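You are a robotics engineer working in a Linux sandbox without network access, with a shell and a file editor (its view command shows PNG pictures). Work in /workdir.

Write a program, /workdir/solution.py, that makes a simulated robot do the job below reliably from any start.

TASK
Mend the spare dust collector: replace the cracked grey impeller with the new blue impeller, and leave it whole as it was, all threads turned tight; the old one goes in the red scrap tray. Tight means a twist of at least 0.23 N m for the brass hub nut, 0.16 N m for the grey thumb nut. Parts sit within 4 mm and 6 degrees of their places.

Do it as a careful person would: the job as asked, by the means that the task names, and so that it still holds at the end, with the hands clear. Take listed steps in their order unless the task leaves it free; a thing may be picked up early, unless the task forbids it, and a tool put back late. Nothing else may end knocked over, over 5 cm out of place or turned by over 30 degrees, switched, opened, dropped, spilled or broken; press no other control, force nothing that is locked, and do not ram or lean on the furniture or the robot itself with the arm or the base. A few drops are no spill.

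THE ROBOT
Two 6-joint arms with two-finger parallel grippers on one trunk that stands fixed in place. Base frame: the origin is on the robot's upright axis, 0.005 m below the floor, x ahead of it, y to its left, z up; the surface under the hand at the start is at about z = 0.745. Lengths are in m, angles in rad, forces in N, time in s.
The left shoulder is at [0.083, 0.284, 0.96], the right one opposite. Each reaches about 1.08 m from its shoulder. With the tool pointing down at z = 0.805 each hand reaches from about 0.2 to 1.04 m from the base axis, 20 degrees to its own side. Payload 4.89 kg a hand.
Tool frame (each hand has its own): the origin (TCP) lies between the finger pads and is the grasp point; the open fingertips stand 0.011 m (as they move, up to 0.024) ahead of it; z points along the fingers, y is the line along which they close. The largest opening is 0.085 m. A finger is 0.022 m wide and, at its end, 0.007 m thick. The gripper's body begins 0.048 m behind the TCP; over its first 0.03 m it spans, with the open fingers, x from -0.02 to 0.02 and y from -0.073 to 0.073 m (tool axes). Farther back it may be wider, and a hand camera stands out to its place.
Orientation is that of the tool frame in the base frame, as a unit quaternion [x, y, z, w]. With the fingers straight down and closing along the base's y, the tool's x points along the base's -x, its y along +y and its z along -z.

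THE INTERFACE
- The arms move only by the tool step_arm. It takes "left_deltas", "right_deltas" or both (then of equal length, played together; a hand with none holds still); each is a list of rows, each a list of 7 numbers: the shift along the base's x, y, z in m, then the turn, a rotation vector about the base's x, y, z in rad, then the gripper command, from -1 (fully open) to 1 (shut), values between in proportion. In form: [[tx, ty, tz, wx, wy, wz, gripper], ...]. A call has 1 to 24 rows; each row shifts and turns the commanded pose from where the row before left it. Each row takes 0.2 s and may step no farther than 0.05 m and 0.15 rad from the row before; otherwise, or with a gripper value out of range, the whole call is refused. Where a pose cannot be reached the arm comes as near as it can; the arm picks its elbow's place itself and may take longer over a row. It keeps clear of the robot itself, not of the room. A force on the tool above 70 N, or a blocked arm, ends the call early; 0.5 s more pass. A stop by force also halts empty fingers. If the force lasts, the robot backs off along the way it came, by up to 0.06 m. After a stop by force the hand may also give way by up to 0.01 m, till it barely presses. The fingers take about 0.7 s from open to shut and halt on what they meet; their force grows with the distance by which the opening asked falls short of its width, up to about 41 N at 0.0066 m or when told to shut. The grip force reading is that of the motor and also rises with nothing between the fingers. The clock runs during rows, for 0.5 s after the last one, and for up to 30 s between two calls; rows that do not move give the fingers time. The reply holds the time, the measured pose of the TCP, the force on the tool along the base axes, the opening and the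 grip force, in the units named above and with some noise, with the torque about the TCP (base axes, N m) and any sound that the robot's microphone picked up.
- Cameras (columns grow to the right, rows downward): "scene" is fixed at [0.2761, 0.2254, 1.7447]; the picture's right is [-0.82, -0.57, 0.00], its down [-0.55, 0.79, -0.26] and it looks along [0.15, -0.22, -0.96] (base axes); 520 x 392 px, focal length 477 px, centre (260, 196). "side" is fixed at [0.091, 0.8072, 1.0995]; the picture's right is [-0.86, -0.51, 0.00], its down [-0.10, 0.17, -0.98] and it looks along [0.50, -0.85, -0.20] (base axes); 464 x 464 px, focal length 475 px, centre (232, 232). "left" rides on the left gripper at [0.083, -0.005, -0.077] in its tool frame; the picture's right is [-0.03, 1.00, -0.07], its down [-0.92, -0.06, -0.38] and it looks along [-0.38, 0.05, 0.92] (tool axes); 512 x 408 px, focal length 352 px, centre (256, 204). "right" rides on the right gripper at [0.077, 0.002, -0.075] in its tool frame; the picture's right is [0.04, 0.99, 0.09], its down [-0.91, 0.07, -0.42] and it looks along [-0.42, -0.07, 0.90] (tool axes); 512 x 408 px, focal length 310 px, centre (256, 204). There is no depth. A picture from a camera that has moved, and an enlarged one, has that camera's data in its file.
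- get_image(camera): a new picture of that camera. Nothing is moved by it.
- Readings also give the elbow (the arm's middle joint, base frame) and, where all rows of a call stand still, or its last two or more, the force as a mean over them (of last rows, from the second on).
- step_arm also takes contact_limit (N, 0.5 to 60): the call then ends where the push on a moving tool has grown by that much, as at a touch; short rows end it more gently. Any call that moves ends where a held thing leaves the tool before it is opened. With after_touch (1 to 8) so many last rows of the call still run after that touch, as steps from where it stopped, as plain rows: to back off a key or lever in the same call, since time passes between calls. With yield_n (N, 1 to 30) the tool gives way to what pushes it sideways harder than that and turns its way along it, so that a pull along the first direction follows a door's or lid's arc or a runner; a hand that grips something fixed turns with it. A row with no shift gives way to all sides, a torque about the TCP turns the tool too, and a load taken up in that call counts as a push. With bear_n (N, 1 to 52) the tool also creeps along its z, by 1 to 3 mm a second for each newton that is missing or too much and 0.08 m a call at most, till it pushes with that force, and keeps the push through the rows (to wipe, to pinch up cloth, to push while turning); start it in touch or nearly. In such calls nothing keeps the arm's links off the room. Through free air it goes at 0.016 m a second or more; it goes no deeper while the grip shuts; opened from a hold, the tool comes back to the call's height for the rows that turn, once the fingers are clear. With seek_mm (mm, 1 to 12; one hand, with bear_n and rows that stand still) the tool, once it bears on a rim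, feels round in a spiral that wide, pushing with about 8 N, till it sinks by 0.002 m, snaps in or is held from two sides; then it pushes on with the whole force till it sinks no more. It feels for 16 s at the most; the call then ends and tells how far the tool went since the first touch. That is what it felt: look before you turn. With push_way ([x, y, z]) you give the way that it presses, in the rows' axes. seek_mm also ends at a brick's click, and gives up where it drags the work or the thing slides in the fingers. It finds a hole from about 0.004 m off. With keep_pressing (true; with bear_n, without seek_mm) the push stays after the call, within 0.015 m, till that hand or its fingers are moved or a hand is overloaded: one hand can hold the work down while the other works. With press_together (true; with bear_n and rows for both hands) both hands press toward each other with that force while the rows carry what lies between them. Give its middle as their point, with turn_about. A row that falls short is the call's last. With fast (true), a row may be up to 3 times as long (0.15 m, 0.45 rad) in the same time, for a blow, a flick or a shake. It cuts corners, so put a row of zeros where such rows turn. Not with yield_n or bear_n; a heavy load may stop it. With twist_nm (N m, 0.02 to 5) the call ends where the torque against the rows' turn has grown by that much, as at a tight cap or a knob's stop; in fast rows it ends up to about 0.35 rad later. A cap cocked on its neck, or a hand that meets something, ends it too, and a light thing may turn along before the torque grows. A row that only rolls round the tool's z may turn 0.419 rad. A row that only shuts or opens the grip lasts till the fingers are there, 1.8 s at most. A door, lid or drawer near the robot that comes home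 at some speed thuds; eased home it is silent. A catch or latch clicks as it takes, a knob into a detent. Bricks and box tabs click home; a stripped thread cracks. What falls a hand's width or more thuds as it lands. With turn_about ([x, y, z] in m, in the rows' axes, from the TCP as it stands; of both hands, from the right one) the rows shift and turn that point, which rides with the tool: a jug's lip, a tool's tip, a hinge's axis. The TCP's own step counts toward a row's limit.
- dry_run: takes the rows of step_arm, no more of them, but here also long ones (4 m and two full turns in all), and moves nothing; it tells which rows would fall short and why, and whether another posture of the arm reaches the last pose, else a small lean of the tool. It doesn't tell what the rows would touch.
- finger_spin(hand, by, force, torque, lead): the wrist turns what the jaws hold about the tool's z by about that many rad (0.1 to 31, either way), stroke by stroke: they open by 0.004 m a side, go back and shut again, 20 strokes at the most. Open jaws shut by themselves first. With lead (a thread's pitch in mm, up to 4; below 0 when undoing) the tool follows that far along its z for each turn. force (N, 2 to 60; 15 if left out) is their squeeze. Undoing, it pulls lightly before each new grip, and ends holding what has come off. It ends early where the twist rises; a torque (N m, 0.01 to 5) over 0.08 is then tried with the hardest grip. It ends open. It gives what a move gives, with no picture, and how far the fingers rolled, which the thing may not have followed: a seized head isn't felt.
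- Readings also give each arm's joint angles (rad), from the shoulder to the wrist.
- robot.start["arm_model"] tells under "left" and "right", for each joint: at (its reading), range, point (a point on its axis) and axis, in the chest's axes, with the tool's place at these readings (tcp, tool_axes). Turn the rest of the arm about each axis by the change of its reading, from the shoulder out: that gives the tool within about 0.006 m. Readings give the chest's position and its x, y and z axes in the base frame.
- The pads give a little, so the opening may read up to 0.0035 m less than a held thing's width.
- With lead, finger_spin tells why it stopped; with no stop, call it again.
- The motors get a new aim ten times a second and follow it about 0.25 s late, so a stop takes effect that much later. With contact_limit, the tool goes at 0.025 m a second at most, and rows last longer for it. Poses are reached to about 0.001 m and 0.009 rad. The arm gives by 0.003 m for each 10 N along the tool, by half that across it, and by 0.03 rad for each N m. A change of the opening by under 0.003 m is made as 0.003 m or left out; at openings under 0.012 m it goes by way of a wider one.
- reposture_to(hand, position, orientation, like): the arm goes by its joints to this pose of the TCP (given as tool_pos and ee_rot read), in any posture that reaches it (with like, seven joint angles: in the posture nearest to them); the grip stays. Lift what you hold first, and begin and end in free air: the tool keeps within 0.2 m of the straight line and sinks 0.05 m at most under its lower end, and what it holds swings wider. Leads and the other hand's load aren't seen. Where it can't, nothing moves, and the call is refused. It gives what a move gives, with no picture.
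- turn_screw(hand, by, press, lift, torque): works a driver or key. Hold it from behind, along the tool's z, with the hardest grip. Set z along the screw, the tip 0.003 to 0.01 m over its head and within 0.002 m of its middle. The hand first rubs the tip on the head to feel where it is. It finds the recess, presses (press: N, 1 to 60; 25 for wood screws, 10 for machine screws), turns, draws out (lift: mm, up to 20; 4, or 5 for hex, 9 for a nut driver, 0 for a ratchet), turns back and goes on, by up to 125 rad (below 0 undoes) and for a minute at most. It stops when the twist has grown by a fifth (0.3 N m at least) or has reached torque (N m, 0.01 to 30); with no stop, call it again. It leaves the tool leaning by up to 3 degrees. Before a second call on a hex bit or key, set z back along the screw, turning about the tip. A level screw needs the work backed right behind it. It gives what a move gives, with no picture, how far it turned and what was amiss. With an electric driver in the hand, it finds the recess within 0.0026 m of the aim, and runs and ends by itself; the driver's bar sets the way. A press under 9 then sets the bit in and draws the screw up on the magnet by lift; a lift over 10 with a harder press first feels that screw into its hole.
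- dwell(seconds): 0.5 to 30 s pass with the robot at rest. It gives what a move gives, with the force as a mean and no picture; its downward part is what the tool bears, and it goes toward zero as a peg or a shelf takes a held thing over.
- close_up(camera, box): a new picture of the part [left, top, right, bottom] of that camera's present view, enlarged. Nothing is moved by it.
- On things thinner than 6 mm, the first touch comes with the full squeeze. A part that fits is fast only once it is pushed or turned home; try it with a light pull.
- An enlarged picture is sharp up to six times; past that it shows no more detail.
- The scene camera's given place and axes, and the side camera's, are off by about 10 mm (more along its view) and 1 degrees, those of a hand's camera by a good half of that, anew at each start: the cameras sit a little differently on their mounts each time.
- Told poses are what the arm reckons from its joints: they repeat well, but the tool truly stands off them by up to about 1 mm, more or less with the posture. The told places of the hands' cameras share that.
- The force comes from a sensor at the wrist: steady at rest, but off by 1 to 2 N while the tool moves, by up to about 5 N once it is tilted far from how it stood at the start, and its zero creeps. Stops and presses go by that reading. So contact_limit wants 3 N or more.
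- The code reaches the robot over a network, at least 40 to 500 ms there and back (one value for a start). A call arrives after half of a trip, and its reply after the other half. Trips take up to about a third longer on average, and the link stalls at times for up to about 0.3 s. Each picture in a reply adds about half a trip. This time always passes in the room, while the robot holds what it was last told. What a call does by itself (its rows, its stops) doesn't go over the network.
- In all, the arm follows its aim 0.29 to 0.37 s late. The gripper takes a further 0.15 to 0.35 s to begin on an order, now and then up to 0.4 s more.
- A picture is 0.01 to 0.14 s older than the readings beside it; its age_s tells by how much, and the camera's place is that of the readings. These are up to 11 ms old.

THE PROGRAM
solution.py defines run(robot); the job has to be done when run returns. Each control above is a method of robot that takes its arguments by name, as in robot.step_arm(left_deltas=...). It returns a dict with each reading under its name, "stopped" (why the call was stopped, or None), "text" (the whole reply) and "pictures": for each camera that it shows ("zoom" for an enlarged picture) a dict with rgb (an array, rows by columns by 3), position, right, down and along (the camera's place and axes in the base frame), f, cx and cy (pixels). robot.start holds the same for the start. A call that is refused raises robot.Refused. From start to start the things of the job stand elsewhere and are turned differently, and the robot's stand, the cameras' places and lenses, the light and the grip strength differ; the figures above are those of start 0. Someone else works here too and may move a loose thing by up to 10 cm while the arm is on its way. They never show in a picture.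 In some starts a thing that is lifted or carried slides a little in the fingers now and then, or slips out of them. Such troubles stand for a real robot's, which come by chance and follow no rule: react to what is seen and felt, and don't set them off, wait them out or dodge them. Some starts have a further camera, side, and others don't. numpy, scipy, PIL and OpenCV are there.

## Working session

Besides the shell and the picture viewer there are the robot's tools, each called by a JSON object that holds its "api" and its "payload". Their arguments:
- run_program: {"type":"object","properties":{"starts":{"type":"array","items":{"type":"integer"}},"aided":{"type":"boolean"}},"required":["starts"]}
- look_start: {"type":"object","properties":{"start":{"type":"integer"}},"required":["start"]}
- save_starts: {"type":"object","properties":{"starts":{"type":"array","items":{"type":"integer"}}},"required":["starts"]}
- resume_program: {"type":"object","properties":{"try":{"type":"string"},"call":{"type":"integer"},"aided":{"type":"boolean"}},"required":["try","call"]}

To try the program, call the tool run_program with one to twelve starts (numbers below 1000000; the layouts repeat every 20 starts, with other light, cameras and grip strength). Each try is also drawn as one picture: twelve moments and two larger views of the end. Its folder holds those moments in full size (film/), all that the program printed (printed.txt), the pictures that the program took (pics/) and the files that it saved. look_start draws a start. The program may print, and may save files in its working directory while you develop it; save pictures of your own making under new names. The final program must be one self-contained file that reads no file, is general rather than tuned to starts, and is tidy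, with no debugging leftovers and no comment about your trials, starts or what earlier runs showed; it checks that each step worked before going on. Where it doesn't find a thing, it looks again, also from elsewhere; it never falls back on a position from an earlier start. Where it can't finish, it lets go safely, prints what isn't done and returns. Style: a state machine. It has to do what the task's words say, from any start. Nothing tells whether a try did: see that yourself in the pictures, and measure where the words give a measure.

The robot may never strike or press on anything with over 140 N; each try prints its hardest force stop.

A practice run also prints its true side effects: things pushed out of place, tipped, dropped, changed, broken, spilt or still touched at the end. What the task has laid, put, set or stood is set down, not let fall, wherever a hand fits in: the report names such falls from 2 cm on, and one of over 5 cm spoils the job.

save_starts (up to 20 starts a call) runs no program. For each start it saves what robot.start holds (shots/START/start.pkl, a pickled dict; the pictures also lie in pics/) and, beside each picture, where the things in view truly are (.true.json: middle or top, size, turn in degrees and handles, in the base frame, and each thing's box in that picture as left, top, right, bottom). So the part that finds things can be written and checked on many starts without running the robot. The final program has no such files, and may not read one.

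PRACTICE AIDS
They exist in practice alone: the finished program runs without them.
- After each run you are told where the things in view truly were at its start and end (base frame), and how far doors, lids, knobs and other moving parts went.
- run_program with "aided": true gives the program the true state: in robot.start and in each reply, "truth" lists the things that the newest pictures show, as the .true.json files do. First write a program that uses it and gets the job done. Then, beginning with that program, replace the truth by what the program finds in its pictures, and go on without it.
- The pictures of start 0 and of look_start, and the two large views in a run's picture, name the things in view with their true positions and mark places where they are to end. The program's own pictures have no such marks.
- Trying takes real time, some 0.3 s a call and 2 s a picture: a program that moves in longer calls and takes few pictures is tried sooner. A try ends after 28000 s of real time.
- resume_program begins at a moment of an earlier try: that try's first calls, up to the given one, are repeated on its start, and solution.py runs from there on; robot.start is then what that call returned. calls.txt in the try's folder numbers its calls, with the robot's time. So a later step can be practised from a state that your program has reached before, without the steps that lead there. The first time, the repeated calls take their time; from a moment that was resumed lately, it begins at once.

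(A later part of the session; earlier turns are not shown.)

```bash
cd /workdir && cat src/1_geometry.py
```

```text
"""Replace the impeller of the spare dust collector.

The unit is taken apart from the top (thumb nuts, grille, filter, guard, hub nut,
impeller), the parts are laid on free table, the cracked impeller goes into the
tray, and the unit is built up again with the blue one.  Parts are located by
fitting their outlines to pictures; the hand camera is calibrated on the unit.
"""
import itertools
from collections import Counter, namedtuple

import cv2
import numpy as np
from scipy import fft, ndimage, optimize
from scipy.spatial.transform import Rotation

MM = 0.001
UP = np.array([0.0, 0.0, 1.0])
NOMINAL_TABLE_Z = 0.742
OVERVIEW = 0.38
TRAY_FLOOR = 0.004
THREAD_LENGTH = 0.0063
STROKE_RISE = 0.00092
PRESS = 0.005
EDGE_GRIP = 0.02
TOPPLE = 0.72


class Setback(Exception):
    """An action did not work; the part is looked for and the step is tried again."""


class Hopeless(Exception):
    """The job cannot be finished."""


# --------------------------------------------------------------------------- geometry

def turn(vector):
    return Rotation.from_rotvec(vector).as_matrix()


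def turn_vector(matrix):
    return Rotation.from_matrix(matrix).as_rotvec()


def wrap(angle, period=2 * np.pi):
    return (angle + period / 2) % period - period / 2


def unit(vectors):
    return vectors / (np.linalg.norm(vectors, axis=-1, keepdims=True) + 1e-12)


class Pose:
    """A position p and a rotation matrix R."""

    def __init__(self, p=(0, 0, 0), R=None, yaw=0.0):
        self.p = np.array(p, float)
        self.R = turn(yaw * UP) if R is None else R

    def __matmul__(self, other):
        return Pose(self.apply(other.p), self.R @ other.R)

    def apply(self, points):
        return np.asarray(points) @ self.R.T + self.p

    def inverse(self):
        return Pose(-self.p @ self.R, self.R.T)

    def shifted(self, shift):
        return Pose(self.p + shift, self.R)

    def at_height(self, z):
        return Pose([*self.p[:2], z], self.R)

    def levelled(self):
        return Pose(self.p, yaw=self.yaw)

    @property
    def yaw(self):
        return np.arctan2(self.R[1, 0] - self.R[0, 1], self.R[0, 0] + self.R[1, 1])

    @property
    def tilt(self):
        return np.arccos(np.clip(self.R[2, 2], -1, 1))


def flat_distance(a, b):
    return float(np.hypot(a[0] - b[0], a[1] - b[1]))


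# --------------------------------------------------------------------------- part models

class Shape:
    """A part's form in mm at nominal size, with its origin amid its underside.

    ledges: (start, end, drop), a top edge with a wall that deep on its right side
    circles: (x, y, z, radius)
    cylinders: (x, y, bottom, top, radius), which both show and hide edges
    boxes: (low corner, high corner), which only hide edges
    paint: for each colour, points that show it
    folds: the order of its symmetry about z, 0 for a round part
    """

    def __init__(self, height=0, radius=0, folds=1, ledges=(), circles=(), cylinders=(),
                 boxes=(), paint=None):
        self.height, self.radius, self.folds = height, radius, folds
        self.ledges = [(np.array(a, float), np.array(b, float), drop) for a, b, drop in ledges]
        self.circles = list(circles) + [(x, y, z, r) for x, y, *ends, r in cylinders for z in ends]
        self.cylinders = cylinders
        self.boxes = np.array(boxes, float)
        self.paint = {name: np.array(points, float) for name, points in (paint or {}).items()}

    def outline(self, eye, pixel):
        """Points and tangents of the edges seen from eye, where a pixel is so many mm."""
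        spacing = float(np.clip(4 * pixel, 0.5, 5))
        lines, points, tangents = [], [], []
        for a, b, drop in self.ledges:
            outward = unit(np.array([b[1] - a[1], a[0] - b[0], 0]))
            wall = drop * (outward @ (eye - a)) / max(eye[2] - a[2] + drop, 1) / pixel
            if wall < 0.8:
                lines.append((a, b))
            elif wall > 3.5:
                lines += [(a, b), (a - drop * UP, b - drop * UP)]
            elif pixel > 1.2:
                lines.append((a - drop * UP / 2, b - drop * UP / 2))
        for x, y, bottom, top, r in self.cylinders:
            away = flat_distance(eye, (x, y))
            if away > 1.5 * r:
                for sign in (-1, 1):
                    angle = np.arctan2(eye[1] - y, eye[0] - x) + sign * np.arccos(r / away)
                    foot = np.array([x + r * np.cos(angle), y + r * np.sin(angle), 0])
                    lines.append((foot + bottom * UP, foot + top * UP))
        for a, b in lines:
            sight = unit(eye - a)
            seen_length = np.linalg.norm(b - a - sight * (sight @ (b - a)))
            count = max(1, round(seen_length / spacing))
            points.append(a + np.outer((np.arange(count) + 0.5) / count, b - a))
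            tangents.append(np.tile(unit(b - a), (count, 1)))
        for x, y, z, r in self.circles:
            spokes = ring(1, 0, max(12, round(2 * np.pi * r / spacing)))
            points.append(r * spokes + (x, y, z))
            tangents.append(spokes[:, [1, 0, 2]] * (-1, 1, 0))
        return np.vstack(points), np.vstack(tangents)

    def hides(self, points, eye, skin=0.25):
        """Tell for each point whether the line to eye passes through the part."""
        ray = eye - points
        ray[np.abs(ray) < 1e-6] = 1e-6
        hidden = np.zeros(len(points), bool)
        for low, high in self.boxes:
            a, b = (low + skin - points) / ray, (high - skin - points) / ray
            hidden |= (np.minimum(a, b).max(1).clip(0, None)
                       < np.maximum(a, b).min(1).clip(None, 1))
        for x, y, bottom, top, r in self.cylinders:
            offset = points[:, :2] - (x, y)
            speed = (ray[:, :2] ** 2).sum(1)
            middle = -(offset * ray[:, :2]).sum(1) / speed
            half = np.sqrt((middle ** 2 - ((offset ** 2).sum(1) - (r - skin) ** 2) / speed)
                           .clip(0, None))
            a = (bottom + skin - points[:, 2]) / ray[:, 2]
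            b = (top - skin - points[:, 2]) / ray[:, 2]
            hidden |= (np.maximum(np.minimum(a, b), middle - half).clip(0, None)
                       < np.minimum(np.maximum(a, b), middle + half).clip(None, 1))
        return hidden


def ring(radius, z, count):
    angles = np.arange(count) * 2 * np.pi / count
    return np.stack([radius * np.cos(angles), radius * np.sin(angles), np.full(count, z)], 1)


def grid(xs, ys, z):
    return [(x, y, z) for x in xs for y in ys]


def block(x0, x1, y0, y1, z, drop):
    """The four top edges of a block."""
    corners = [(x0, y0, z), (x1, y0, z), (x1, y1, z), (x0, y1, z)]
    return [(corners[i - 1], corners[i], drop) for i in range(4)]


def pit(x0, x1, y0, y1, z, drop):
    """The four top edges of an opening."""
    return [(b, a, drop) for a, b, _ in block(x0, x1, y0, y1, z, drop)]


def bar(x0, x1, half_length, z, drop):
    """The two long top edges of a bar that runs along y."""
    return block(x0, x1, -half_length, half_length, z, drop)[::2]


def frame(outer, inner_x, inner_y, bottom, top):
    """The four solid sides of a square frame."""
    return [((-outer, -outer, bottom), (-inner_x, outer, top)),
            ((inner_x, -outer, bottom), (outer, outer, top)),
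            ((-outer, -outer, bottom), (outer, -inner_y, top)),
            ((-outer, inner_y, bottom), (outer, outer, top))]


def nut_shape(height, colour):
    return Shape(height, 11.3, 0, cylinders=[(0, 0, 0.8, height - 0.7, 10.8)],
                 circles=2 * [(0, 0, 0, 2.7), (0, 0, height, 2.7)],
                 paint={colour: np.vstack([ring(6.5, 0, 12), ring(6.5, height, 12),
                                           ring(11, height / 2, 8)])})


def impeller_shape(colour):
    corners = [(17.5, -8.5), (46, -17.3), (54.1, -2.4), (52.4, 4.8), (48.2, 17.1), (17.5, 8.3)]
    blade = np.array([(x, y, 7.9 + 0.23 * y) for x, y in corners])
    blades = [blade @ turn(k * 2 * np.pi / 5 * UP).T for k in range(5)]
    return Shape(20.8, 55, 5, cylinders=[(0, 0, 8, 20.8, 15.9)], circles=[(0, 0, 20.8, 2.85)],
                 ledges=[(a, b, 0) for edge in blades for a, b in zip(edge, edge[1:])],
                 paint={colour: np.vstack([ring(13, 20.8, 8), ring(38, 8, 5), ring(47, 8, 5)])})


HALF = 84.5
STUD_X, STUD_TOP, SHAFT_TOP = 73.2, 104.0, 52.0
PAD_Y = -51.6

CASE = Shape(
    STUD_TOP, 120, 2,
    ledges=(block(-83.9, 83.9, -84.2, 84.2, 64.5, 0) + pit(-65.7, 65.7, -70, 70, 64.1, 0)),
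    boxes=(frame(83.9, 65.7, 70, 0, 64.1)
           + [((x - 2.5, -2.5, 64), (x + 2.5, 2.5, STUD_TOP)) for x in (-STUD_X, STUD_X)]),
    paint={"light": grid((-75, 75), (-70, -40, 40, 70), 65) + grid((-40, 0, 40), (-77, 77), 65)})
GUARD = Shape(
    8.4, 120, 2,
    ledges=(block(-84.4, 84.4, -84.4, 84.4, 8, 8) + pit(-60, 60, -60.2, 60.2, 7.7, 7.7)[1::2]
            + bar(-4.8, 4.8, 58, 7, 7)),
    circles=[(x, 0, 8.2, 3.5) for x in (-STUD_X, STUD_X)],
    boxes=(frame(84.35, 61.8, 60.2, 0, 7.8) + [((-4.7, -61, 0), (4.7, 61, 7.8))]
           + [((x - 1.9, -61, 3), (x + 1.9, 61, 8.9)) for x in (-51, -38.6, -26, 26, 38.6, 51)]),
    paint={"dark": grid((-76, 76), (-70, -40, 40, 70), 8.4) + grid((-40, 0, 40), (-76, 76), 8.4)
           + grid((0,), (-45, -15, 15, 45), 8.4)})
FILTER = Shape(
    17, 88, 2,
    ledges=(block(-62, 62, -62, 62, 16.6, 15) + pit(-58.2, 58.2, -58.2, 58.2, 16.6, 0)
            + bar(-4.5, 4.5, 56, 16.6, 14) + bar(-22.6, 22.6, 56, 16.6, 0)),
    boxes=frame(62, 22.7, 58.3, 0, 16.8) + [((-62, -62, 0), (62, 62, 3))],
    paint={"green": grid((-60.2, 0, 60.2), (-45, -15, 15, 45), 17)
           + grid((-40, -12, 12, 40), (-60.2, 60.2), 17)})
GRILLE = Shape(
    20, 120, 1,
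    ledges=(block(-HALF, HALF, -HALF, HALF, 20, 20)
            + [((-58, -30, 20), (-58, 66, 20), 0), ((58, 66, 20), (58, -30, 20), 0)]
            + [ledge for y in (63.75, 33.75, 3.75, -18.75)
               for ledge in pit(-40, 40, y, y + 3.1, 20, 3)[1::2]]),
    circles=[(x, 0, 20, 3.2) for x in (-STUD_X, STUD_X)],
    boxes=[((-HALF, -HALF, 0), (HALF, HALF, 20)), ((-52, PAD_Y - 16, 19), (52, PAD_Y + 16, 39))],
    paint={"pink": grid((-40, -20, 0, 20, 40), (PAD_Y - 6, PAD_Y + 6), 39)})
THUMB_NUT = nut_shape(12.2, "grey")
HUB_NUT = nut_shape(11.3, "brass")
OLD_IMPELLER = impeller_shape("grey")
NEW_IMPELLER = impeller_shape("blue")
TRAY = Shape(
    30, 110, 4,
    ledges=(bar(-79, 79, 68, 30, 0) + block(-68, 68, -79, 79, 30, 0)[1::2]),
    boxes=frame(79, 75, 75, 0, 30) + [((-79, -79, 0), (79, 79, 4))],
    paint={"red": grid((-62, 62), (-62, -30, 30, 62), 15)})


def fingertip_reach(gap):
    """How far the fingertips stand ahead of the TCP at this opening."""
    return float(np.interp(gap, (0.022, 0.03, 0.045, 0.06, 0.085),
                           (0.024, 0.0234, 0.0216, 0.0187, 0.0107)))


def finger_shape(gap):
    """The two fingers as solids in the tool frame."""
    inner, tip = gap / 2 / MM - 0.8, fingertip_reach(gap) / MM + 1
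    links = [(12.5, 9, tip - 42, tip), (9, 16, tip - 50, tip - 3), (16, 50, tip - 85, tip - 37)]
    return Shape(boxes=[((-x, y, z0), (x, y + thick, z1))
                        for x, thick, z0, z1 in links for y in (inner, -inner - thick)])


class Thing:
    """A shape of a certain size, where it is believed to be, and whether it may lie askew."""

    def __init__(self, name, shape, pose=None, scale=1.03):
        self.name, self.shape, self.pose, self.scale = name, shape, pose, scale
        self.askew = False

    @property
    def mm(self):
        return self.scale * MM

    @property
    def height(self):
        return self.shape.height * self.mm

    @property
    def radius(self):
        return self.shape.radius * self.mm

    @property
    def full_height(self):
        return max([self.shape.height, *(high[2] for _, high in self.shape.boxes)]) * self.mm

    @property
    def top(self):
        return self.pose.p[2] + self.full_height + self.radius * np.sin(self.pose.tilt)

    def hides(self, points, eye, skin=0.25):
        local = self.pose.inverse()
        return self.shape.hides(local.apply(points) / self.mm, local.apply(eye) / self.mm, skin)

    def screen(self):
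        """What hides other things: for an impeller, the whole disc that its blades sweep."""
        if len(self.shape.boxes) or not self.shape.folds:
            return self
        disc = Shape(cylinders=[*self.shape.cylinders, (0, 0, 6, 10, self.shape.radius)])
        return Thing(self.name, disc, self.pose, self.scale)

    def covers(self, points, margin=0.0):
        """Tell for each point whether it lies within margin of the thing, seen from above."""
        local = np.abs(self.pose.levelled().inverse().apply(points)[..., :2])
        if len(self.shape.boxes):
            return local.max(-1) < self.radius / np.sqrt(2) + margin
        return np.linalg.norm(local, axis=-1) < self.radius + margin

    def nearest_twin(self, pose, yaw):
        """Of the poses in which the thing looks the same, the one turned most like yaw."""
        folds = self.shape.folds
        rest = wrap(pose.yaw - yaw, 2 * np.pi / folds) if folds else 0.0
        return pose @ Pose(yaw=yaw + rest - pose.yaw)


class Part(Thing):
    """A part that comes out of the unit.  Lengths are in mm at nominal size.

    seat: x and z of its place in the case
    guide: the height at which the stud, shaft or rib that guides it ends
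    grip: y and z of the fingertips on it, and the hand's yaw against it
    width, slack: its width there, and how much wider the fingers open
    torque: for a nut, the twist that counts as tight
    """

    def __init__(self, name, shape, seat, guide, grip, width, slack, torque=0.0):
        super().__init__(name, shape)
        self.seat_at, self.guide, self.grip_at = seat, guide, grip
        self.width, self.slack, self.torque = width, slack, torque
        self.round = not len(shape.boxes)
        self.spot, self.tight = None, False

    @property
    def seat(self):
        return Pose(self.mm * np.array([self.seat_at[0], 0, self.seat_at[1]]))

    @property
    def guided(self):
        """How far above its seat the part meets its guide."""
        return (self.guide - self.seat_at[1]) * self.mm

    @property
    def grip(self):
        y, z, yaw = self.grip_at
        return Pose([0, y * self.mm, z * self.mm + fingertip_reach(self.width * self.mm)], yaw=yaw)

    @property
    def opening(self):
        return self.width * self.mm + self.slack * MM

    @property
    def turns(self):
        """Turns of the hand about its own axis that give an equal grip."""
        count = (self.shape.folds or 12) if self.round else 2
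        return [Pose(yaw=2 * np.pi * k / count) for k in range(count)]

    @property
    def on_edge(self):
        return bool(self.torque) and self.pose.tilt > 0.9

    def grasps(self):
        """The poses of the hand that grip the part where it is."""
        if self.on_edge:
            x, y, _ = self.pose.R[:, 2]
            point = self.pose.apply(self.height / 2 * UP) + EDGE_GRIP * UP
            return [Pose(point, yaw=np.arctan2(y, x) + half) for half in (0, np.pi)]
        return [self.pose @ self.grip @ turned for turned in self.turns]

    def fills(self, gap):
        return -4.5 * MM < gap - self.width * self.mm < 2.5 * MM
```

```bash
cd /workdir && cat src/2_vision.py
```

```text
# --------------------------------------------------------------------------- vision

def chroma(rgb):
    """Logarithms of red and of blue against green."""
    logs = np.log(np.asarray(rgb, np.float32) + 4)
    return logs[..., 0] - logs[..., 1], logs[..., 2] - logs[..., 1]


def has_colour(rgb, name):
    red, blue = chroma(rgb)
    grey = (np.abs(red) < 0.18) & (np.abs(blue + 0.03) < 0.2) & (red - blue < 0.28)
    return {
        "grey": grey,
        "dark": grey & (rgb[..., 1] < 135),
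        "light": grey & (rgb[..., 1] > 120),
        "pink": (red + blue > 0.1) & (blue > -0.12) & (red > 0.07) & (red < 0.65),
        "green": (red < -0.1) & (red + blue < -0.15) & (blue > -0.45),
        "blue": blue - red > 0.4,
        "brass": blue < -0.55,
        "red": (red > 0.58) & (blue > -0.7),
    }[name]


class View:
    """A picture with its camera.

    mount corrects the told place and axes, in camera axes; gains correct the colour cast.
    """

    def __init__(self, picture, mount, gains=1.0):
        self.rgb, self.gains = np.ascontiguousarray(picture["rgb"]), gains
        self.smooth = cv2.GaussianBlur(self.rgb, (0, 0), 0.8)
        self.tone = cv2.GaussianBlur(np.sqrt(self.rgb.astype(np.float32) + 10), (0, 0), 0.7)
        self.size = np.array(self.rgb.shape[1::-1])
        self.f, self.centre = picture["f"], np.array([picture["cx"], picture["cy"]])
        axes = np.array([picture["right"], picture["down"], picture["along"]])
        self.told = Pose(picture["position"], axes.T)
        self.blockers = []
        self.remount(mount)

    def remount(self, mount):
        self.mount = mount
        self.camera = self.told @ Pose(mount[:3], turn(mount[3:]))
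        self.eye = self.camera.p

    def project(self, points):
        local = (np.asarray(points) - self.eye) @ self.camera.R
        return self.centre + self.f * local[..., :2] / local[..., 2:].clip(1e-3, None)

    def pixel_size(self, points):
        return ((np.asarray(points) - self.eye) @ self.camera.R[:, 2]).clip(0.03, None) / self.f

    def on_plane(self, pixels, z):
        offsets = (np.atleast_2d(pixels) - self.centre) / self.f
        rays = np.column_stack([offsets, np.ones(len(offsets))]) @ self.camera.R.T
        return self.eye + rays * (z - self.eye[2]) / rays[:, 2:].clip(None, -0.05)

    def contains(self, points, border=4):
        pixels = self.project(points)
        return ((pixels > border) & (pixels < self.size - 1 - border)).all(-1)

    def shows(self, points, things=(), skin=0.25):
        visible = self.contains(points)
        for thing in [*self.blockers, *things]:
            visible &= ~thing.hides(points, self.eye, skin)
        return visible

    def sample(self, points, image=None):
        pixels = self.project(points).astype(np.float32)
        values = cv2.remap(self.smooth if image is None else image,
                           pixels.reshape(len(pixels), -1, 2), None, cv2.INTER_LINEAR,
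                           borderMode=cv2.BORDER_REPLICATE)
        return values.reshape(*pixels.shape[:-1], 3)

    def painted(self, points, colour):
        return has_colour(self.sample(points) * self.gains, colour)


def white_balance(views, points):
    """The gains that make these points look neutral."""
    rgb = np.vstack([view.sample(points)[view.shows(points)] for view in views]) + 1.0
    return np.median(rgb[:, 1:2] / rgb, 0)


def plane_grid(low, high, cell, z):
    xs, ys = np.meshgrid(np.arange(low[0], high[0], cell), np.arange(low[1], high[1], cell),
                         indexing="ij")
    return np.stack([xs, ys, np.full_like(xs, z)], -1)


class EdgeMatch:
    """For each visible outline point, the picture edges found within reach across it."""

    def __init__(self, view, thing, others, reach):
        pixel = float(view.pixel_size(thing.pose.apply(thing.height * UP)))
        local, tangents = thing.shape.outline(thing.pose.inverse().apply(view.eye) / thing.mm,
                                              pixel / thing.mm)
        points = thing.pose.apply(local * thing.mm)
        exposed = ~thing.hides(points, view.eye)
        keep = exposed & view.shows(points, others, skin=-0.5)
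        self.view, self.local, self.share = view, local[keep], keep.sum() / max(exposed.sum(), 1)
        self.count = len(self.local)
        if not self.count:
            return
        points, tangents = points[keep], tangents[keep] @ thing.pose.R.T
        self.pixels, self.pixel_size = view.project(points), view.pixel_size(points)
        along = unit(view.project(points + 1e-4 * tangents) - self.pixels)
        self.across = along[:, ::-1] * (-1, 1)
        self.noise = np.hypot(0.3 * self.pixel_size, 0.12 * MM)
        self.window = max(reach, 2.5 * pixel)
        self.find_edges(along, self.window / pixel, max(1.0, 0.2 * MM / pixel))

    def find_edges(self, along, width, grain):
        steps = np.arange(-np.ceil(2 * width / grain) - 2, np.ceil(2 * width / grain) + 3) * grain / 2
        line = self.pixels[:, None] + steps[None, :, None] * self.across[:, None]
        profile = np.mean([cv2.remap(self.view.tone,
                                     (line + k * grain * along[:, None]).astype(np.float32),
                                     None, cv2.INTER_LINEAR, borderMode=cv2.BORDER_REPLICATE)
                           for k in (-2, -1, 0, 1, 2)], 0)
        slope = np.linalg.norm(profile[:, 2:] - profile[:, :-2], axis=2)
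        before, here, after = slope[:, :-2], slope[:, 1:-1], slope[:, 2:]
        strength = here * ((here > before) & (here >= after) & (here > 0.22))
        place = steps[2:-2] + grain / 4 * (before - after) / (before - 2 * here + after).clip(None, -1e-6)
        best = np.argsort(-strength, 1)[:, :4]
        strength = np.take_along_axis(strength, best, 1)
        self.offsets = np.take_along_axis(place, best, 1) * (strength > 0)
        self.trust = strength / (strength + 0.2 + 0.15 * strength[:, :1])

    def travel(self, thing):
        """How far the outline points have moved across their edges, in pixels."""
        pixels = self.view.project(thing.pose.apply(self.local * thing.mm))
        return ((pixels - self.pixels) * self.across).sum(1)

    def supported(self):
        near = np.abs(self.offsets) * self.pixel_size[:, None] < 3 * self.noise[:, None]
        return (near & (self.trust > 0.4)).any(1)


class Sighting(namedtuple("Sighting", "pose scale mount support paint share")):
    """A fitted pose; the parts of its outline and paint that the pictures bear out and show."""

    @property
    def score(self):
        return self.support * min(1.0, self.paint + 0.25) * min(1.0, self.share / 0.25)

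    @property
    def good(self):
        return self.score > 0.55

    @property
    def sure(self):
        return self.score > 0.75


def freedom(shift=(0, 0, 0), tip=(0, 0, 0), scale=0.0, mount=(0, 0)):
    """How far each unknown of a fit is expected to lie from its first value."""
    return np.array([*shift, *tip, scale, *[mount[0]] * 3, *[mount[1]] * 3], float)


LYING = freedom((0.01, 0.01, 0), (0, 0, 0.1))
LEVEL = freedom((0.01, 0.01, 0.01), (0, 0, 0.1))
SLID_NUT = freedom((0.3 * MM, 0.3 * MM, 5 * MM), scale=0.05)
ANY_POSE = freedom((0.02, 0.02, 0.02), (0.3, 0.3, 0.3))

UPRIGHT = np.zeros((1, 3))
LEANING = np.vstack([UPRIGHT, ring(0.28, 0, 6), ring(0.56, 0, 12)])
ON_EDGE = ring(np.pi / 2, 0, 16)[:8]


def fit(thing, views, start, spread=LYING, others=(), reach=3 * MM):
    """Move the thing's outline from start onto the edges in the views.

    The shifts and turns in spread are along the axes of start.
    """
    spread = spread.copy()
    spread[5] *= thing.shape.folds > 0
    basis = np.diag(spread)[spread > 0]
    first_mount = views[0].mount

    def place(unknowns):
        change = unknowns @ basis
        if spread[7:].any():
            for view in views:
                view.remount(first_mount + change[7:])
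        return Thing(thing.name, thing.shape, start @ Pose(change[:3], turn(change[3:6])),
                     thing.scale * (1 + change[6]))

    def match(unknowns, window):
        trial = place(unknowns)
        found = [EdgeMatch(view, trial, others, window) for view in views]
        return [m for m in found if m.count]

    def travel(unknowns):
        trial = place(unknowns)
        return np.concatenate([m.travel(trial) * m.pixel_size for m in matches])

    x = np.zeros(len(basis))
    for window in np.geomspace(reach, MM, 2 + int(2 * np.log2(reach / MM))):
        matches = match(x, window)
        if not matches:
            break
        slopes = np.stack([travel(x + 1e-3 * e) / 1e-3 for e in np.eye(len(x))], 1)
        offsets = np.vstack([m.offsets * m.pixel_size[:, None] for m in matches])
        trust = np.vstack([m.trust for m in matches])
        noise = np.concatenate([m.noise for m in matches])
        step = np.zeros(len(x))
        for softness in np.geomspace(window / 2, window / 5, 6):
            sigma = np.maximum(softness, 1.5 * noise)
            pull = trust * np.exp(-0.5 * ((offsets - (slopes @ step)[:, None]) / sigma[:, None]) ** 2)
            pull /= (pull.sum(1, keepdims=True) + 0.15) * (2 * sigma[:, None]) ** 2
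            step = np.linalg.solve(slopes.T @ (slopes * pull.sum(1)[:, None]) + np.eye(len(x)),
                                   slopes.T @ (pull * offsets).sum(1) - x)
        x += step
    matches, final = match(x, MM), place(x)
    sighting = Sighting(
        final.pose, final.scale, views[0].mount,
        np.concatenate([m.supported() for m in matches]).mean() if matches else 0.0,
        paint_share(final, views, others), max([m.share for m in matches], default=0.0))
    for view in views:
        view.remount(first_mount)
    return sighting


def paint_share(thing, views, others):
    hits = []
    for colour, local in thing.shape.paint.items():
        points = thing.pose.apply(local * thing.mm)
        for view in views:
            hits += list(view.painted(points, colour)[view.shows(points, [thing, *others])])
    return float(np.mean(hits)) if hits else float(not thing.shape.paint)


def shows_bore(nut, pose, view):
    """Tell whether a plain face with a darker middle shows where the nut would be."""
    face, bore = (view.sample(pose.apply(ring(radius, nut.shape.height, 16) * nut.mm)).mean(1)
                  for radius in (6.5, 1.3))
    return face.std() < 0.09 * face.mean() and bore.mean() < 0.88 * face.mean()


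def candidates(thing, view, z, around=None, within=0.6, count=4, tips=UPRIGHT):
    """Poses at height z, tipped as in tips, where edges and colours resemble the thing."""
    top = z + thing.height
    middle = view.on_plane(view.size / 2, top)[0] if around is None else np.array([*around[:2], top])
    corners = view.on_plane([(0, 0), (view.size[0], 0), (0, view.size[1]), view.size], top)
    extent = within + thing.radius
    low = np.maximum(corners.min(0) - thing.radius / 2, middle - extent)[:2]
    high = np.minimum(corners.max(0) + thing.radius / 2, middle + extent)[:2]
    if (high - low).min() < thing.radius:
        return []
    pixel = float(view.pixel_size(middle))
    cell = max(thing.radius / (45 if tips is UPRIGHT else 28), 0.8 * MM, 0.7 * pixel)
    plane = plane_grid(low, high, cell, top)
    valid = view.shows(plane.reshape(-1, 3)).reshape(plane.shape[:2])
    tone = view.sample(plane, cv2.GaussianBlur(view.tone, (0, 0), max(0.3, 0.35 * cell / pixel)))
    slope = ((np.gradient(tone, axis=0) + 1j * np.gradient(tone, axis=1)) ** 2).sum(2)
    edges = ndimage.gaussian_filter(slope / (np.abs(slope) + 0.3) * valid, 0.6)
    size = [fft.next_fast_len(n + int(thing.radius / cell) + 2) for n in valid.shape]
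    layers = {name: fft.fft2((view.painted(plane, name) * valid).astype(np.float32), size)
              for name in thing.shape.paint}
    edge_layer = fft.fft2(edges.astype(np.complex64), size)

    def stamp(pose, local, weights):
        points = pose.apply(local * thing.mm)
        seen_at = view.eye + (points - view.eye) * ((top - view.eye[2]) / (points - view.eye)[:, 2:])
        cells = np.round((middle - seen_at)[:, :2] / cell).astype(int) % size
        image = np.zeros(size, np.complex64)
        np.add.at(image, (cells[:, 0], cells[:, 1]), weights / len(local))
        return fft.fft2(image)

    folds = thing.shape.folds
    yaws = np.arange(0, 2 * np.pi / folds, 2.2 * cell / thing.radius) if folds else [0.0]
    turns = [turn(tip) @ turn(yaw * UP) for tip in tips for yaw in yaws]
    best, best_turn = np.full(valid.shape, -1.0), np.zeros(valid.shape, int)
    for number, R in enumerate(turns):
        pose, eye = Pose([*middle[:2], z], R), 1e5 * R[2]
        local, tangents = thing.shape.outline(eye, cell / thing.mm / 3)
        seen = (local[:, 2] > 0) & ~thing.shape.hides(local, eye)
        way = tangents[seen] @ R.T
        response = edge_layer * stamp(pose, local[seen], -(way[:, 0] - 1j * way[:, 1]) ** 2)
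        for name, points in thing.shape.paint.items():
            response += layers[name] * stamp(pose, points, 0.3)
        score = fft.ifft2(response).real[:valid.shape[0], :valid.shape[1]]
        best_turn[score > best] = number
        best = np.maximum(best, score)
    peaks = np.argwhere(best == ndimage.maximum_filter(best, 7))
    peaks = peaks[np.argsort(-best[tuple(peaks.T)])[:count]]
    return [Pose([*plane[i, j, :2], z], turns[best_turn[i, j]]) for i, j in peaks]


def best_fit(thing, views, starts, spread=LYING, others=(), reach=3 * MM):
    """The best of the fits from several starts, or None where none is good."""
    sightings = [fit(thing, views, start, spread, others, reach) for start in starts]
    return max((s for s in sightings if s.good), key=lambda s: s.score, default=None)


def apart_from_twins(sightings, thing, others):
    """The sightings that are not of another thing of the same shape."""
    twins = [other for other in others if other.shape is thing.shape]
    return [s for s in sightings if not any(twin.covers(s.pose.p) for twin in twins)]


def rough_fit(thing, view):
    """Find the thing near its believed place with a camera that is not calibrated yet."""
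    starts = [start for rise in np.arange(-0.032, 0.033, 0.008)
              for start in candidates(thing, view, thing.pose.p[2] + rise, thing.pose.p, 0.12, 1)]
    return best_fit(thing, [view], starts, ANY_POSE, reach=5 * MM)


def fallen_fit(thing, views, around, others):
    """Find the thing near the table point around, in whatever way it has come to lie."""
    is_nut = not thing.shape.folds
    tips = np.vstack([LEANING[::3], ON_EDGE]) if is_nut else LEANING
    reach = max(thing.radius / 15, 4 * MM)
    starts = [start for rise in np.arange(0, 0.115, 0.01 if is_nut else 0.02)
              for start in candidates(thing, views[0], around[2] + rise, around, 0.14, 3, tips)]
    if not is_nut:
        starts = [fit(thing, views[:1], start, ANY_POSE, others, reach).pose for start in starts]
    rough = apart_from_twins([fit(thing, views, start, ANY_POSE, others, reach) for start in starts],
                             thing, others)
    starts = [sighting.pose for sighting in sorted(rough, key=lambda s: s.score)[-4:]]
    if is_nut and starts:
        half = thing.height / 2 * UP
        starts += [Pose(starts[-1].apply(half), turn(tip)) @ Pose(-half) for tip in tips]
    return best_fit(thing, views, starts, ANY_POSE, others)


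def calibrate(thing, views, sightings, z_spread):
    """The camera's mount and the thing's pose and scale that agree with all sightings."""
    marks = ring(thing.shape.radius, thing.shape.height, 4) * MM
    seen = [view.project(s.pose.apply(marks * s.scale)) for view, s in zip(views, sightings)]

    def misfit(x):
        points = Pose(x[6:9], yaw=x[9]).apply(marks * x[10])
        errors = [x[:3] / 0.02, x[3:6] / 0.03, [0.3 * (x[8] - thing.pose.p[2]) / z_spread]]
        for view, pixels in zip(views, seen):
            view.remount(x[:6])
            errors.append((view.project(points) - pixels).ravel())
        return np.concatenate(errors)

    told_mount, first = views[0].mount, sightings[0]
    x = optimize.least_squares(misfit, [*told_mount, *first.pose.p, first.pose.yaw, first.scale],
                               loss="cauchy", x_scale=0.01).x
    misfit(x)
    result = fit(Thing(thing.name, thing.shape, scale=x[10]), views, Pose(x[6:9], yaw=x[9]),
                 freedom((3 * MM, 3 * MM, z_spread / 3), (0, 0, 0.02), 0.02, (3 * MM, 0.005)),
                 reach=2 * MM)
    for view in views:
        view.remount(told_mount)
    return result


def find_tray(view, z):
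    """Pose and scale of the most tray-like red patch in a view, or None."""
    cell = 3 * MM
    plane = plane_grid((0.1, -0.8), (1.3, 0.8), cell, z + 0.025)
    red = view.painted(plane, "red") & view.contains(plane)
    labels, count = ndimage.label(ndimage.binary_opening(red, iterations=2))
    found = []
    for label in range(1, count + 1):
        points = plane[labels == label][:, :2].astype(np.float32)
        middle, sides, angle = cv2.minAreaRect(points)
        if min(sides) > 0.12 and max(sides) < 0.21:
            scale = min(sides) / (2 * TRAY.boxes.max() * MM)
            found.append((len(points), Pose([*middle, z], yaw=np.radians(angle)), scale))
    return max(found, key=lambda entry: entry[0])[1:] if found else None
```

```bash
cd /workdir && cat src/3_arm.py src/4_table.py src/dev.py
```

```text
# --------------------------------------------------------------------------- arm

DOWN = np.diag([-1.0, 1.0, -1.0])
WIDE_OPEN, SHUT = 0.085, 0.0
ROWS_PER_CALL = 24
WRIST_RANGE = 2.9
TOUCH = 3.0

HAND_OUTLINE = MM * np.array(
    grid((-12, 12), (-25, 0, 25), -24) + grid((-20, 20), (-65, -40, 40, 65), 20)
    + grid((-110, -80, -50), (-40, 0, 40), 50) + list(ring(60, 110, 10)))


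class Arm:
    """One arm with its gripper and camera.

    Its poses have their origin at the TCP and z up along the hand; the fingers close
    along y and the camera sits toward -x.
    """

    def __init__(self, robot, side):
        self.robot, self.side = robot, side
        self.sign = 1 if side == "left" else -1
        self.shoulder = np.array([0.06, 0.42 * self.sign])
        self.reply = robot.start
        self.aim, self.opening = self.pose, WIDE_OPEN
        self.mount, self.gains, self.calibrated = np.zeros(6), 1.0, False

    def read(self, name):
        return np.array(self.reply[f"{self.side}_{name}"])

    @property
    def pose(self):
        axes = Rotation.from_quat(self.read("ee_rot")).as_matrix()
        return Pose(self.read("tool_pos"), axes @ DOWN)

    @property
    def gap(self):
        return float(self.read("finger_gap"))

    @property
    def twist(self):
        """The torque with which the hand turns its load clockwise."""
        return float(self.read("ft_torque")[2])

    def reaches(self, point):
        return 0.22 < flat_distance(point, self.shoulder) < 0.91

    def reaches_easily(self, point):
        return 0.31 < flat_distance(point, self.shoulder) < 0.885

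    def within_reach(self, point):
        way = point[:2] - self.shoulder
        return np.array([*self.shoulder + unit(way) * np.clip(np.hypot(*way), 0.28, 0.86), point[2]])

    def heading(self, point):
        x, y = point[:2] - self.shoulder
        return np.arctan2(y, x) + self.sign * np.arcsin(min(1, 0.135 / np.hypot(x, y)))

    def wrist(self, pose):
        return wrap(pose.yaw - self.heading(pose.p))

    def with_wrist(self, point, angle):
        return Pose(point, yaw=self.heading(point) + angle)

    def outline(self, pose):
        """Points on the underside of the hand and of the wrist's housing."""
        housing = MM * (np.vstack([ring(60, 0, 8), 0 * UP]) + (-100, -127 * self.sign, 0))
        return np.vstack([pose.apply(HAND_OUTLINE),
                          self.with_wrist(pose.apply(0.18 * UP), 0).apply(housing)])

    def path(self, start, goal, stride=0.045, swing=0.14):
        """Poses from start to goal, turning the way that the wrist's range allows."""
        spin = self.wrist(goal) + self.heading(goal.p) - self.wrist(start) - self.heading(start.p)
        tip = turn_vector(goal.R @ (turn(spin * UP) @ start.R).T)
        count = int(np.ceil(max(1, np.linalg.norm(goal.p - start.p) / stride,
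                                (abs(spin) + np.linalg.norm(tip)) / swing)))
        return [Pose(start.p + t * (goal.p - start.p), turn(t * tip) @ turn(t * spin * UP) @ start.R)
                for t in np.linspace(0, 1, count + 1)]

    def row(self, shift=(0, 0, 0), rotation=(0, 0, 0)):
        return [float(value) for value in (*shift, *rotation, 1 - 2 * self.opening / WIDE_OPEN)]

    def play(self, rows, **limits):
        """Send the rows; tell whether something stopped them."""
        for first in range(0, len(rows), ROWS_PER_CALL):
            batch = rows[first:first + ROWS_PER_CALL]
            self.reply = self.robot.step_arm(**{f"{self.side}_deltas": batch}, **limits)
            if self.reply["stopped"]:
                self.aim = self.pose
                return True
            for row in batch:
                self.aim = Pose(self.aim.p + row[:3], turn(row[3:6]) @ self.aim.R)
        return False

    def glide(self, goal, stride, pause=0, **limits):
        poses = self.path(self.aim, goal, stride)
        rows = [self.row(b.p - a.p, turn_vector(b.R @ a.R.T)) for a, b in zip(poses, poses[1:])]
        return self.play(rows + pause * [self.row()], **limits)

    def move(self, goal, stride=0.045, pause=0):
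        if self.glide(goal, stride, pause):
            raise Setback(f"the {self.side} arm was stopped: {self.reply['stopped']}")

    def feel(self, goal, force=TOUCH, stride=4 * MM):
        """Go slowly toward goal; tell whether the hand met something."""
        start, way = self.pose.p, goal.p - self.aim.p
        met = (self.glide(goal, stride, contact_limit=force)
               or (start + way - self.pose.p) @ unit(way) > 3.5 * MM)
        if met:
            self.aim = self.pose
        return met

    def settle(self, goal, tolerance=0.3 * MM, lever=0.0):
        self.move(goal)
        self.correct(tolerance, lever)

    def correct(self, tolerance, lever=0.0):
        """Nudge the hand until points within lever of the TCP stand where they are meant to."""
        goal = self.aim
        for leniency in np.linspace(1, 2, 7):
            shift, tip = self.pose.p - goal.p, turn_vector(self.pose.R @ goal.R.T)
            aside = np.hypot(*shift[:2]) + lever * abs(tip[2]) / 2
            if max(aside / tolerance, abs(shift[2]) / (0.8 * MM)) < leniency:
                return
            self.aim = Pose(goal.p + 0.7 * shift, turn(0.7 * tip) @ goal.R)
            self.move(goal)

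    def grip(self, opening):
        if opening != self.opening:
            self.opening = opening
            self.play([self.row()])

    def roll(self, angle, rise=0.0, swing=0.41, pause=0, **limits):
        """Turn about the hand's own axis; tell whether something stopped it."""
        count = max(1, int(np.ceil(abs(angle) / swing)))
        row = self.row(rise / count * UP, angle / count * self.aim.R[:, 2])
        return self.play(count * [row] + pause * [self.row()], **limits)

    def roll_to(self, wrist):
        angle = wrist - self.wrist(self.aim)
        if abs(angle) > 0.3 and self.roll(angle):
            raise Setback(f"the {self.side} wrist was stopped: {self.reply['stopped']}")

    def look(self):
        picture = self.robot.get_image(camera=self.side)["pictures"][self.side]
        view = View(picture, self.mount, self.gains)
        view.blockers = [Thing("fingers", finger_shape(self.gap), self.pose @ Pose(R=DOWN), 1.0)]
        return view# --------------------------------------------------------------------------- table

class Table:
    """Where the table is bare, and how high other things on it may stand."""

    LOW, HIGH, CELL = np.array([-0.1, -0.9]), np.array([1.3, 1.1]), 0.01
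    TALLEST = 0.3

    def __init__(self, z):
        self.z = z
        self.cells = plane_grid(self.LOW, self.HIGH, self.CELL, z)
        self.bare = np.zeros(self.cells.shape[:2], bool)
        self.clutter = np.full(self.bare.shape, self.TALLEST)

    def distances(self, point):
        return np.linalg.norm(self.cells[..., :2] - point[:2], axis=-1)

    def index(self, points):
        cells = np.round((np.asarray(points)[..., :2] - self.LOW) / self.CELL).astype(int)
        return tuple(np.moveaxis(cells.clip(0, np.array(self.bare.shape) - 1), -1, 0))

    def is_open(self, point):
        """Tell whether a part can lie there, as far as the table has been charted."""
        return not self.bare.any() or self.bare[self.distances(point) < 0.025].any()

    def wood_colour(self, views, middle):
        """Tint and brightness of the warm colour that prevails on the table around middle."""
        near = self.cells[self.distances(middle) < 0.35]
        rgb = np.vstack([view.sample(near)[view.contains(near)] for view in views])
        red, blue = chroma(rgb)
        tints = red + 1j * blue
        alike = np.abs(tints - tints[~has_colour(rgb, "red")][::40, None]) < 0.07
        usual = alike[(alike @ (red - blue)).argmax()]
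        return tints[usual].mean(), np.median(rgb[usual, 1])

    @staticmethod
    def wood_in(view, tint, brightness):
        picture = cv2.GaussianBlur(view.rgb, (0, 0), 1.2)
        red, blue = chroma(picture)
        change = (red + 1j * blue - tint) * abs(tint) / tint
        wood = ((np.abs(change.imag) < 0.04 + 0.06 * abs(tint))
                & (change.real > -0.38 * abs(tint)) & (change.real < 0.7 * abs(tint))
                & (picture[..., 1] > 0.45 * brightness))
        return ndimage.binary_erosion(cv2.medianBlur(wood.astype(np.uint8), 5), iterations=2)

    def chart(self, views, things):
        """Clear the space along every line of sight that ends on bare table."""
        middle = things[0].pose.p
        colour = self.wood_colour(views, middle)
        for view in views:
            wood = self.wood_in(view, *colour)
            for height in np.arange(0, self.TALLEST, 0.02):
                points = self.cells + height * UP
                pixels = view.project(points).round().clip(0, view.size - 1).astype(int)
                clear = view.contains(points) & wood[pixels[..., 1], pixels[..., 0]]
                self.clutter[clear] = np.minimum(self.clutter[clear], height)
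        for thing in things:
            self.clutter[thing.covers(self.cells, 0.02)] = 0
        patches, _ = ndimage.label(ndimage.binary_opening(self.clutter == 0))
        self.bare = patches == patches[self.index(middle)]
        corners = cv2.convexHull(np.argwhere(self.bare)[:, ::-1].astype(np.int32))
        top = cv2.fillConvexPoly(np.zeros(self.bare.shape, np.uint8), corners, 1)
        top = ndimage.binary_erosion(top, iterations=3)
        self.clutter[(top.cumsum(0) == 0) & top.any(0)] = 0

    def relief(self, things, spared=()):
        """The height to stay above at each cell; clutter next to spared points is left out."""
        heights = self.z + self.clutter
        for point in spared:
            heights[self.distances(point) < 0.16] = self.z
        for thing in things:
            heights = np.maximum(heights, thing.top * thing.covers(self.cells, self.CELL / 2))
        return ndimage.maximum_filter(heights, 3)

    def depth(self, points, relief):
        """How deep each point lies in the relief."""
        return relief[self.index(points)] - points[..., 2]

    def free_spots(self, part, yaw, things, margin):
        """Places where the part can lie on bare table, that far from the things."""
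        free = ndimage.binary_erosion(self.bare)
        for thing in things:
            free &= ~thing.covers(self.cells, margin / 2)
        patch = plane_grid((-0.17, -0.17), (0.175, 0.175), self.CELL, 0)
        footprint = Thing(part.name, part.shape, Pose(yaw=yaw), part.scale).covers(
            patch, margin / 2 + max(0.028 - part.radius, 0))
        return [Pose(point, yaw=yaw) for point in self.cells[ndimage.binary_erosion(free, footprint)]]

# ---- dev harness
import sys, pickle, time, traceback, os
np.set_printoptions(precision=4, suppress=True, linewidth=200)
class Spy:
    def __init__(s, r):
        s.r = r; s.Refused = r.Refused; s.start = r.start; s.n = 0; s.t = 0; s.truth = {}
    def __getattr__(s, name):
        if name.startswith('__'): raise AttributeError(name)
        def call(**kw):
            s.n += 1
            try: o = getattr(s.r, name)(**kw)
            except s.r.Refused as e:
                print('  #%d REFUSED' % s.n, name, e); raise
            s.t = o.get('t', s.t)
            if o.get('pictures'):
                for c, p in o['pictures'].items():
                    q = dict(p); q['rgb'] = cv2.imencode('.png', p['rgb'])[1]; q['truth'] = o.get('truth')
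                    pickle.dump(q, open('p%04d.pkl' % s.n, 'wb')); p['n'] = s.n
                    print('  #%d pic %s' % (s.n, c))
                for t in o.get('truth') or []:
                    if 'centre' in t and any(k in t['name'] for k in ('case', 'nut', 'grille', 'filter', 'guard', 'impeller', 'tray')) and 'goal' not in t['name']:
                        key = (t['name'], tuple(t['centre']), t['yaw'], t['tilt'])
                        if key not in s.truth: s.truth[key] = 1; print('      T', t['name'], t['centre'], t['yaw'], t['tilt'], t['foot_top_z'])
            else:
                h = 'right' if 'right_deltas' in kw else 'left'
                rows = np.array(kw.get(h + '_deltas', [[0] * 7]))
                ex = ' | '.join(l for l in o['text'].split('\n') if not l.startswith(('left_', 'right_', 'chest', 't:')) and 'joints allow' not in l)
                R = Pose(R=Rotation.from_quat(o[h + '_ee_rot']).as_matrix() @ DOWN)
                print('  #%d %.0f %s %s n%d d%s w%.2f' % (s.n, s.t, name[:4], h[0], len(rows), (rows[:, :3].sum(0) * 1e3).round(1).tolist(), rows[:, 5].sum()), {k: v for k, v in kw.items() if 'deltas' not in k} or '',
                      o[h + '_tool_pos'], 'y%.1f t%.1f' % (np.degrees(R.yaw), np.degrees(R.tilt)), 'F', o[h + '_ft_force'], 'T', o[h + '_ft_torque'], 'g', o[h + '_finger_gap'], o[h + '_gripper_force'], ex[:230])
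            return o
        return call
_fit, _view = fit, View.__init__
def _vinit(self, picture, *a):
    _view(self, picture, *a); self.n = picture.get('n')
View.__init__ = _vinit
def fit(thing, views, start, spread=LYING, others=(), reach=3 * MM):
    s = _fit(thing, views, start, spread, others, reach)
    who = sys._getframe(1).f_code.co_name
    if s.score > 0.45 or who not in ('<listcomp>',):
        if not any(f.name == 'rough_fit' for f in traceback.extract_stack(limit=5)):
            print('    fit', thing.name, '#%s' % views[0].n, 'dof%d' % (spread > 0).sum(), s.pose.p, 'yaw %.1f tilt %.1f sc %.3f sup %.2f paint %.2f share %.2f' % (np.degrees(s.pose.yaw), np.degrees(s.pose.tilt), s.scale, s.support, s.paint, s.share), 'moved', ((s.pose.p - start.p) * 1e3).round(1))
    return s
class _P(pickle.Pickler):
    def persistent_id(self, o):
        if isinstance(o, Spy): return 'robot'
        for k, v in globals().items():
            if v is o and isinstance(o, (Shape, type)) and getattr(o, '__module__', __name__) == __name__: return k
class _U(pickle.Unpickler):
    def persistent_load(self, k): return self.robot if k == 'robot' else globals()[k]
def _wrap_state(name):
    f = getattr(Repair, name)
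    def g(self):
        r = self.robot
        print('STATE', name, '%s %s' % (self.step.goal, self.part.name) if self.steps else '', 't=%.0f call=%d cpu=%.0f' % (r.t, r.n, time.process_time()))
        if name not in ('survey', 'measure_unit', 'chart_table') and not getattr(r, 'offline', 0) == 1:
            d = {k: v for k, v in self.__dict__.items() if k not in ('views', 'resume')}
            d['table'] = (self.table.z, self.table.bare, self.table.clutter.astype(np.float16))
            with open('ck%04d_%s.pkl' % (r.n, name), 'wb') as fh: _P(fh).dump(d)
        return f(self)
    g.__name__ = name; setattr(Repair, name, g)
for _n, _f in list(vars(Repair).items()):
    if _n in 'survey measure_unit chart_table inspect pick_up lay_down scrap line_up insert loosen unscrew screw_down tighten recover retreat give_up final_check right_up'.split(): _wrap_state(_n)
def restore(robot, path):
    job = Repair.__new__(Repair); fresh = Repair(robot); job.__dict__.update(fresh.__dict__)
    u = _U(open(path, 'rb')); u.robot = robot; d = u.load()
    z, bare, clutter = d.pop('table'); job.__dict__.update(d); job.table = Table(z); job.table.bare = bare; job.table.clutter = clutter.astype(float)
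    job.resume = job.inspect
    return job
_tighten = Repair.tighten
def _tg(self):
    n0 = self.robot.n; r = _tighten(self); sys.stdout.flush()
    T = [float(l.split(' T [')[1].split(']')[0].split(',')[2]) for l in open('log.txt') if l.startswith('  #') and ' T [' in l and int(l.split()[0][1:]) > n0 and ' w-0.06' in l]
    print('TIGHT', self.part.name, self.part.tight, ' '.join('%d' % (100 * t) for t in T))
    return r
Repair.tighten = _tg
RESUME = None
def run(robot):
    out = sys.stdout; sys.stdout = open('log.txt', 'w', buffering=1); spy = Spy(robot)
    try:
        if RESUME:
            import base64, zlib
            open('resume.pkl', 'wb').write(zlib.decompress(base64.b64decode(RESUME[2])))
            if 'left_tool_pos' not in spy.start: spy.start = robot.dwell(seconds=0.5)
            job = restore(spy, 'resume.pkl'); spy.n = RESUME[0]; job.survey = getattr(job, RESUME[1])
        else: job = Repair(spy)
        job.run()
    except Exception: traceback.print_exc(file=sys.stdout); print('CRASH')
    sys.stdout.flush(); sys.stdout = out
    for l in open('log.txt'):
        if l.startswith(('Setback', 'Giving', 'CRASH', 'The ')): print(l[:110].rstrip())
```

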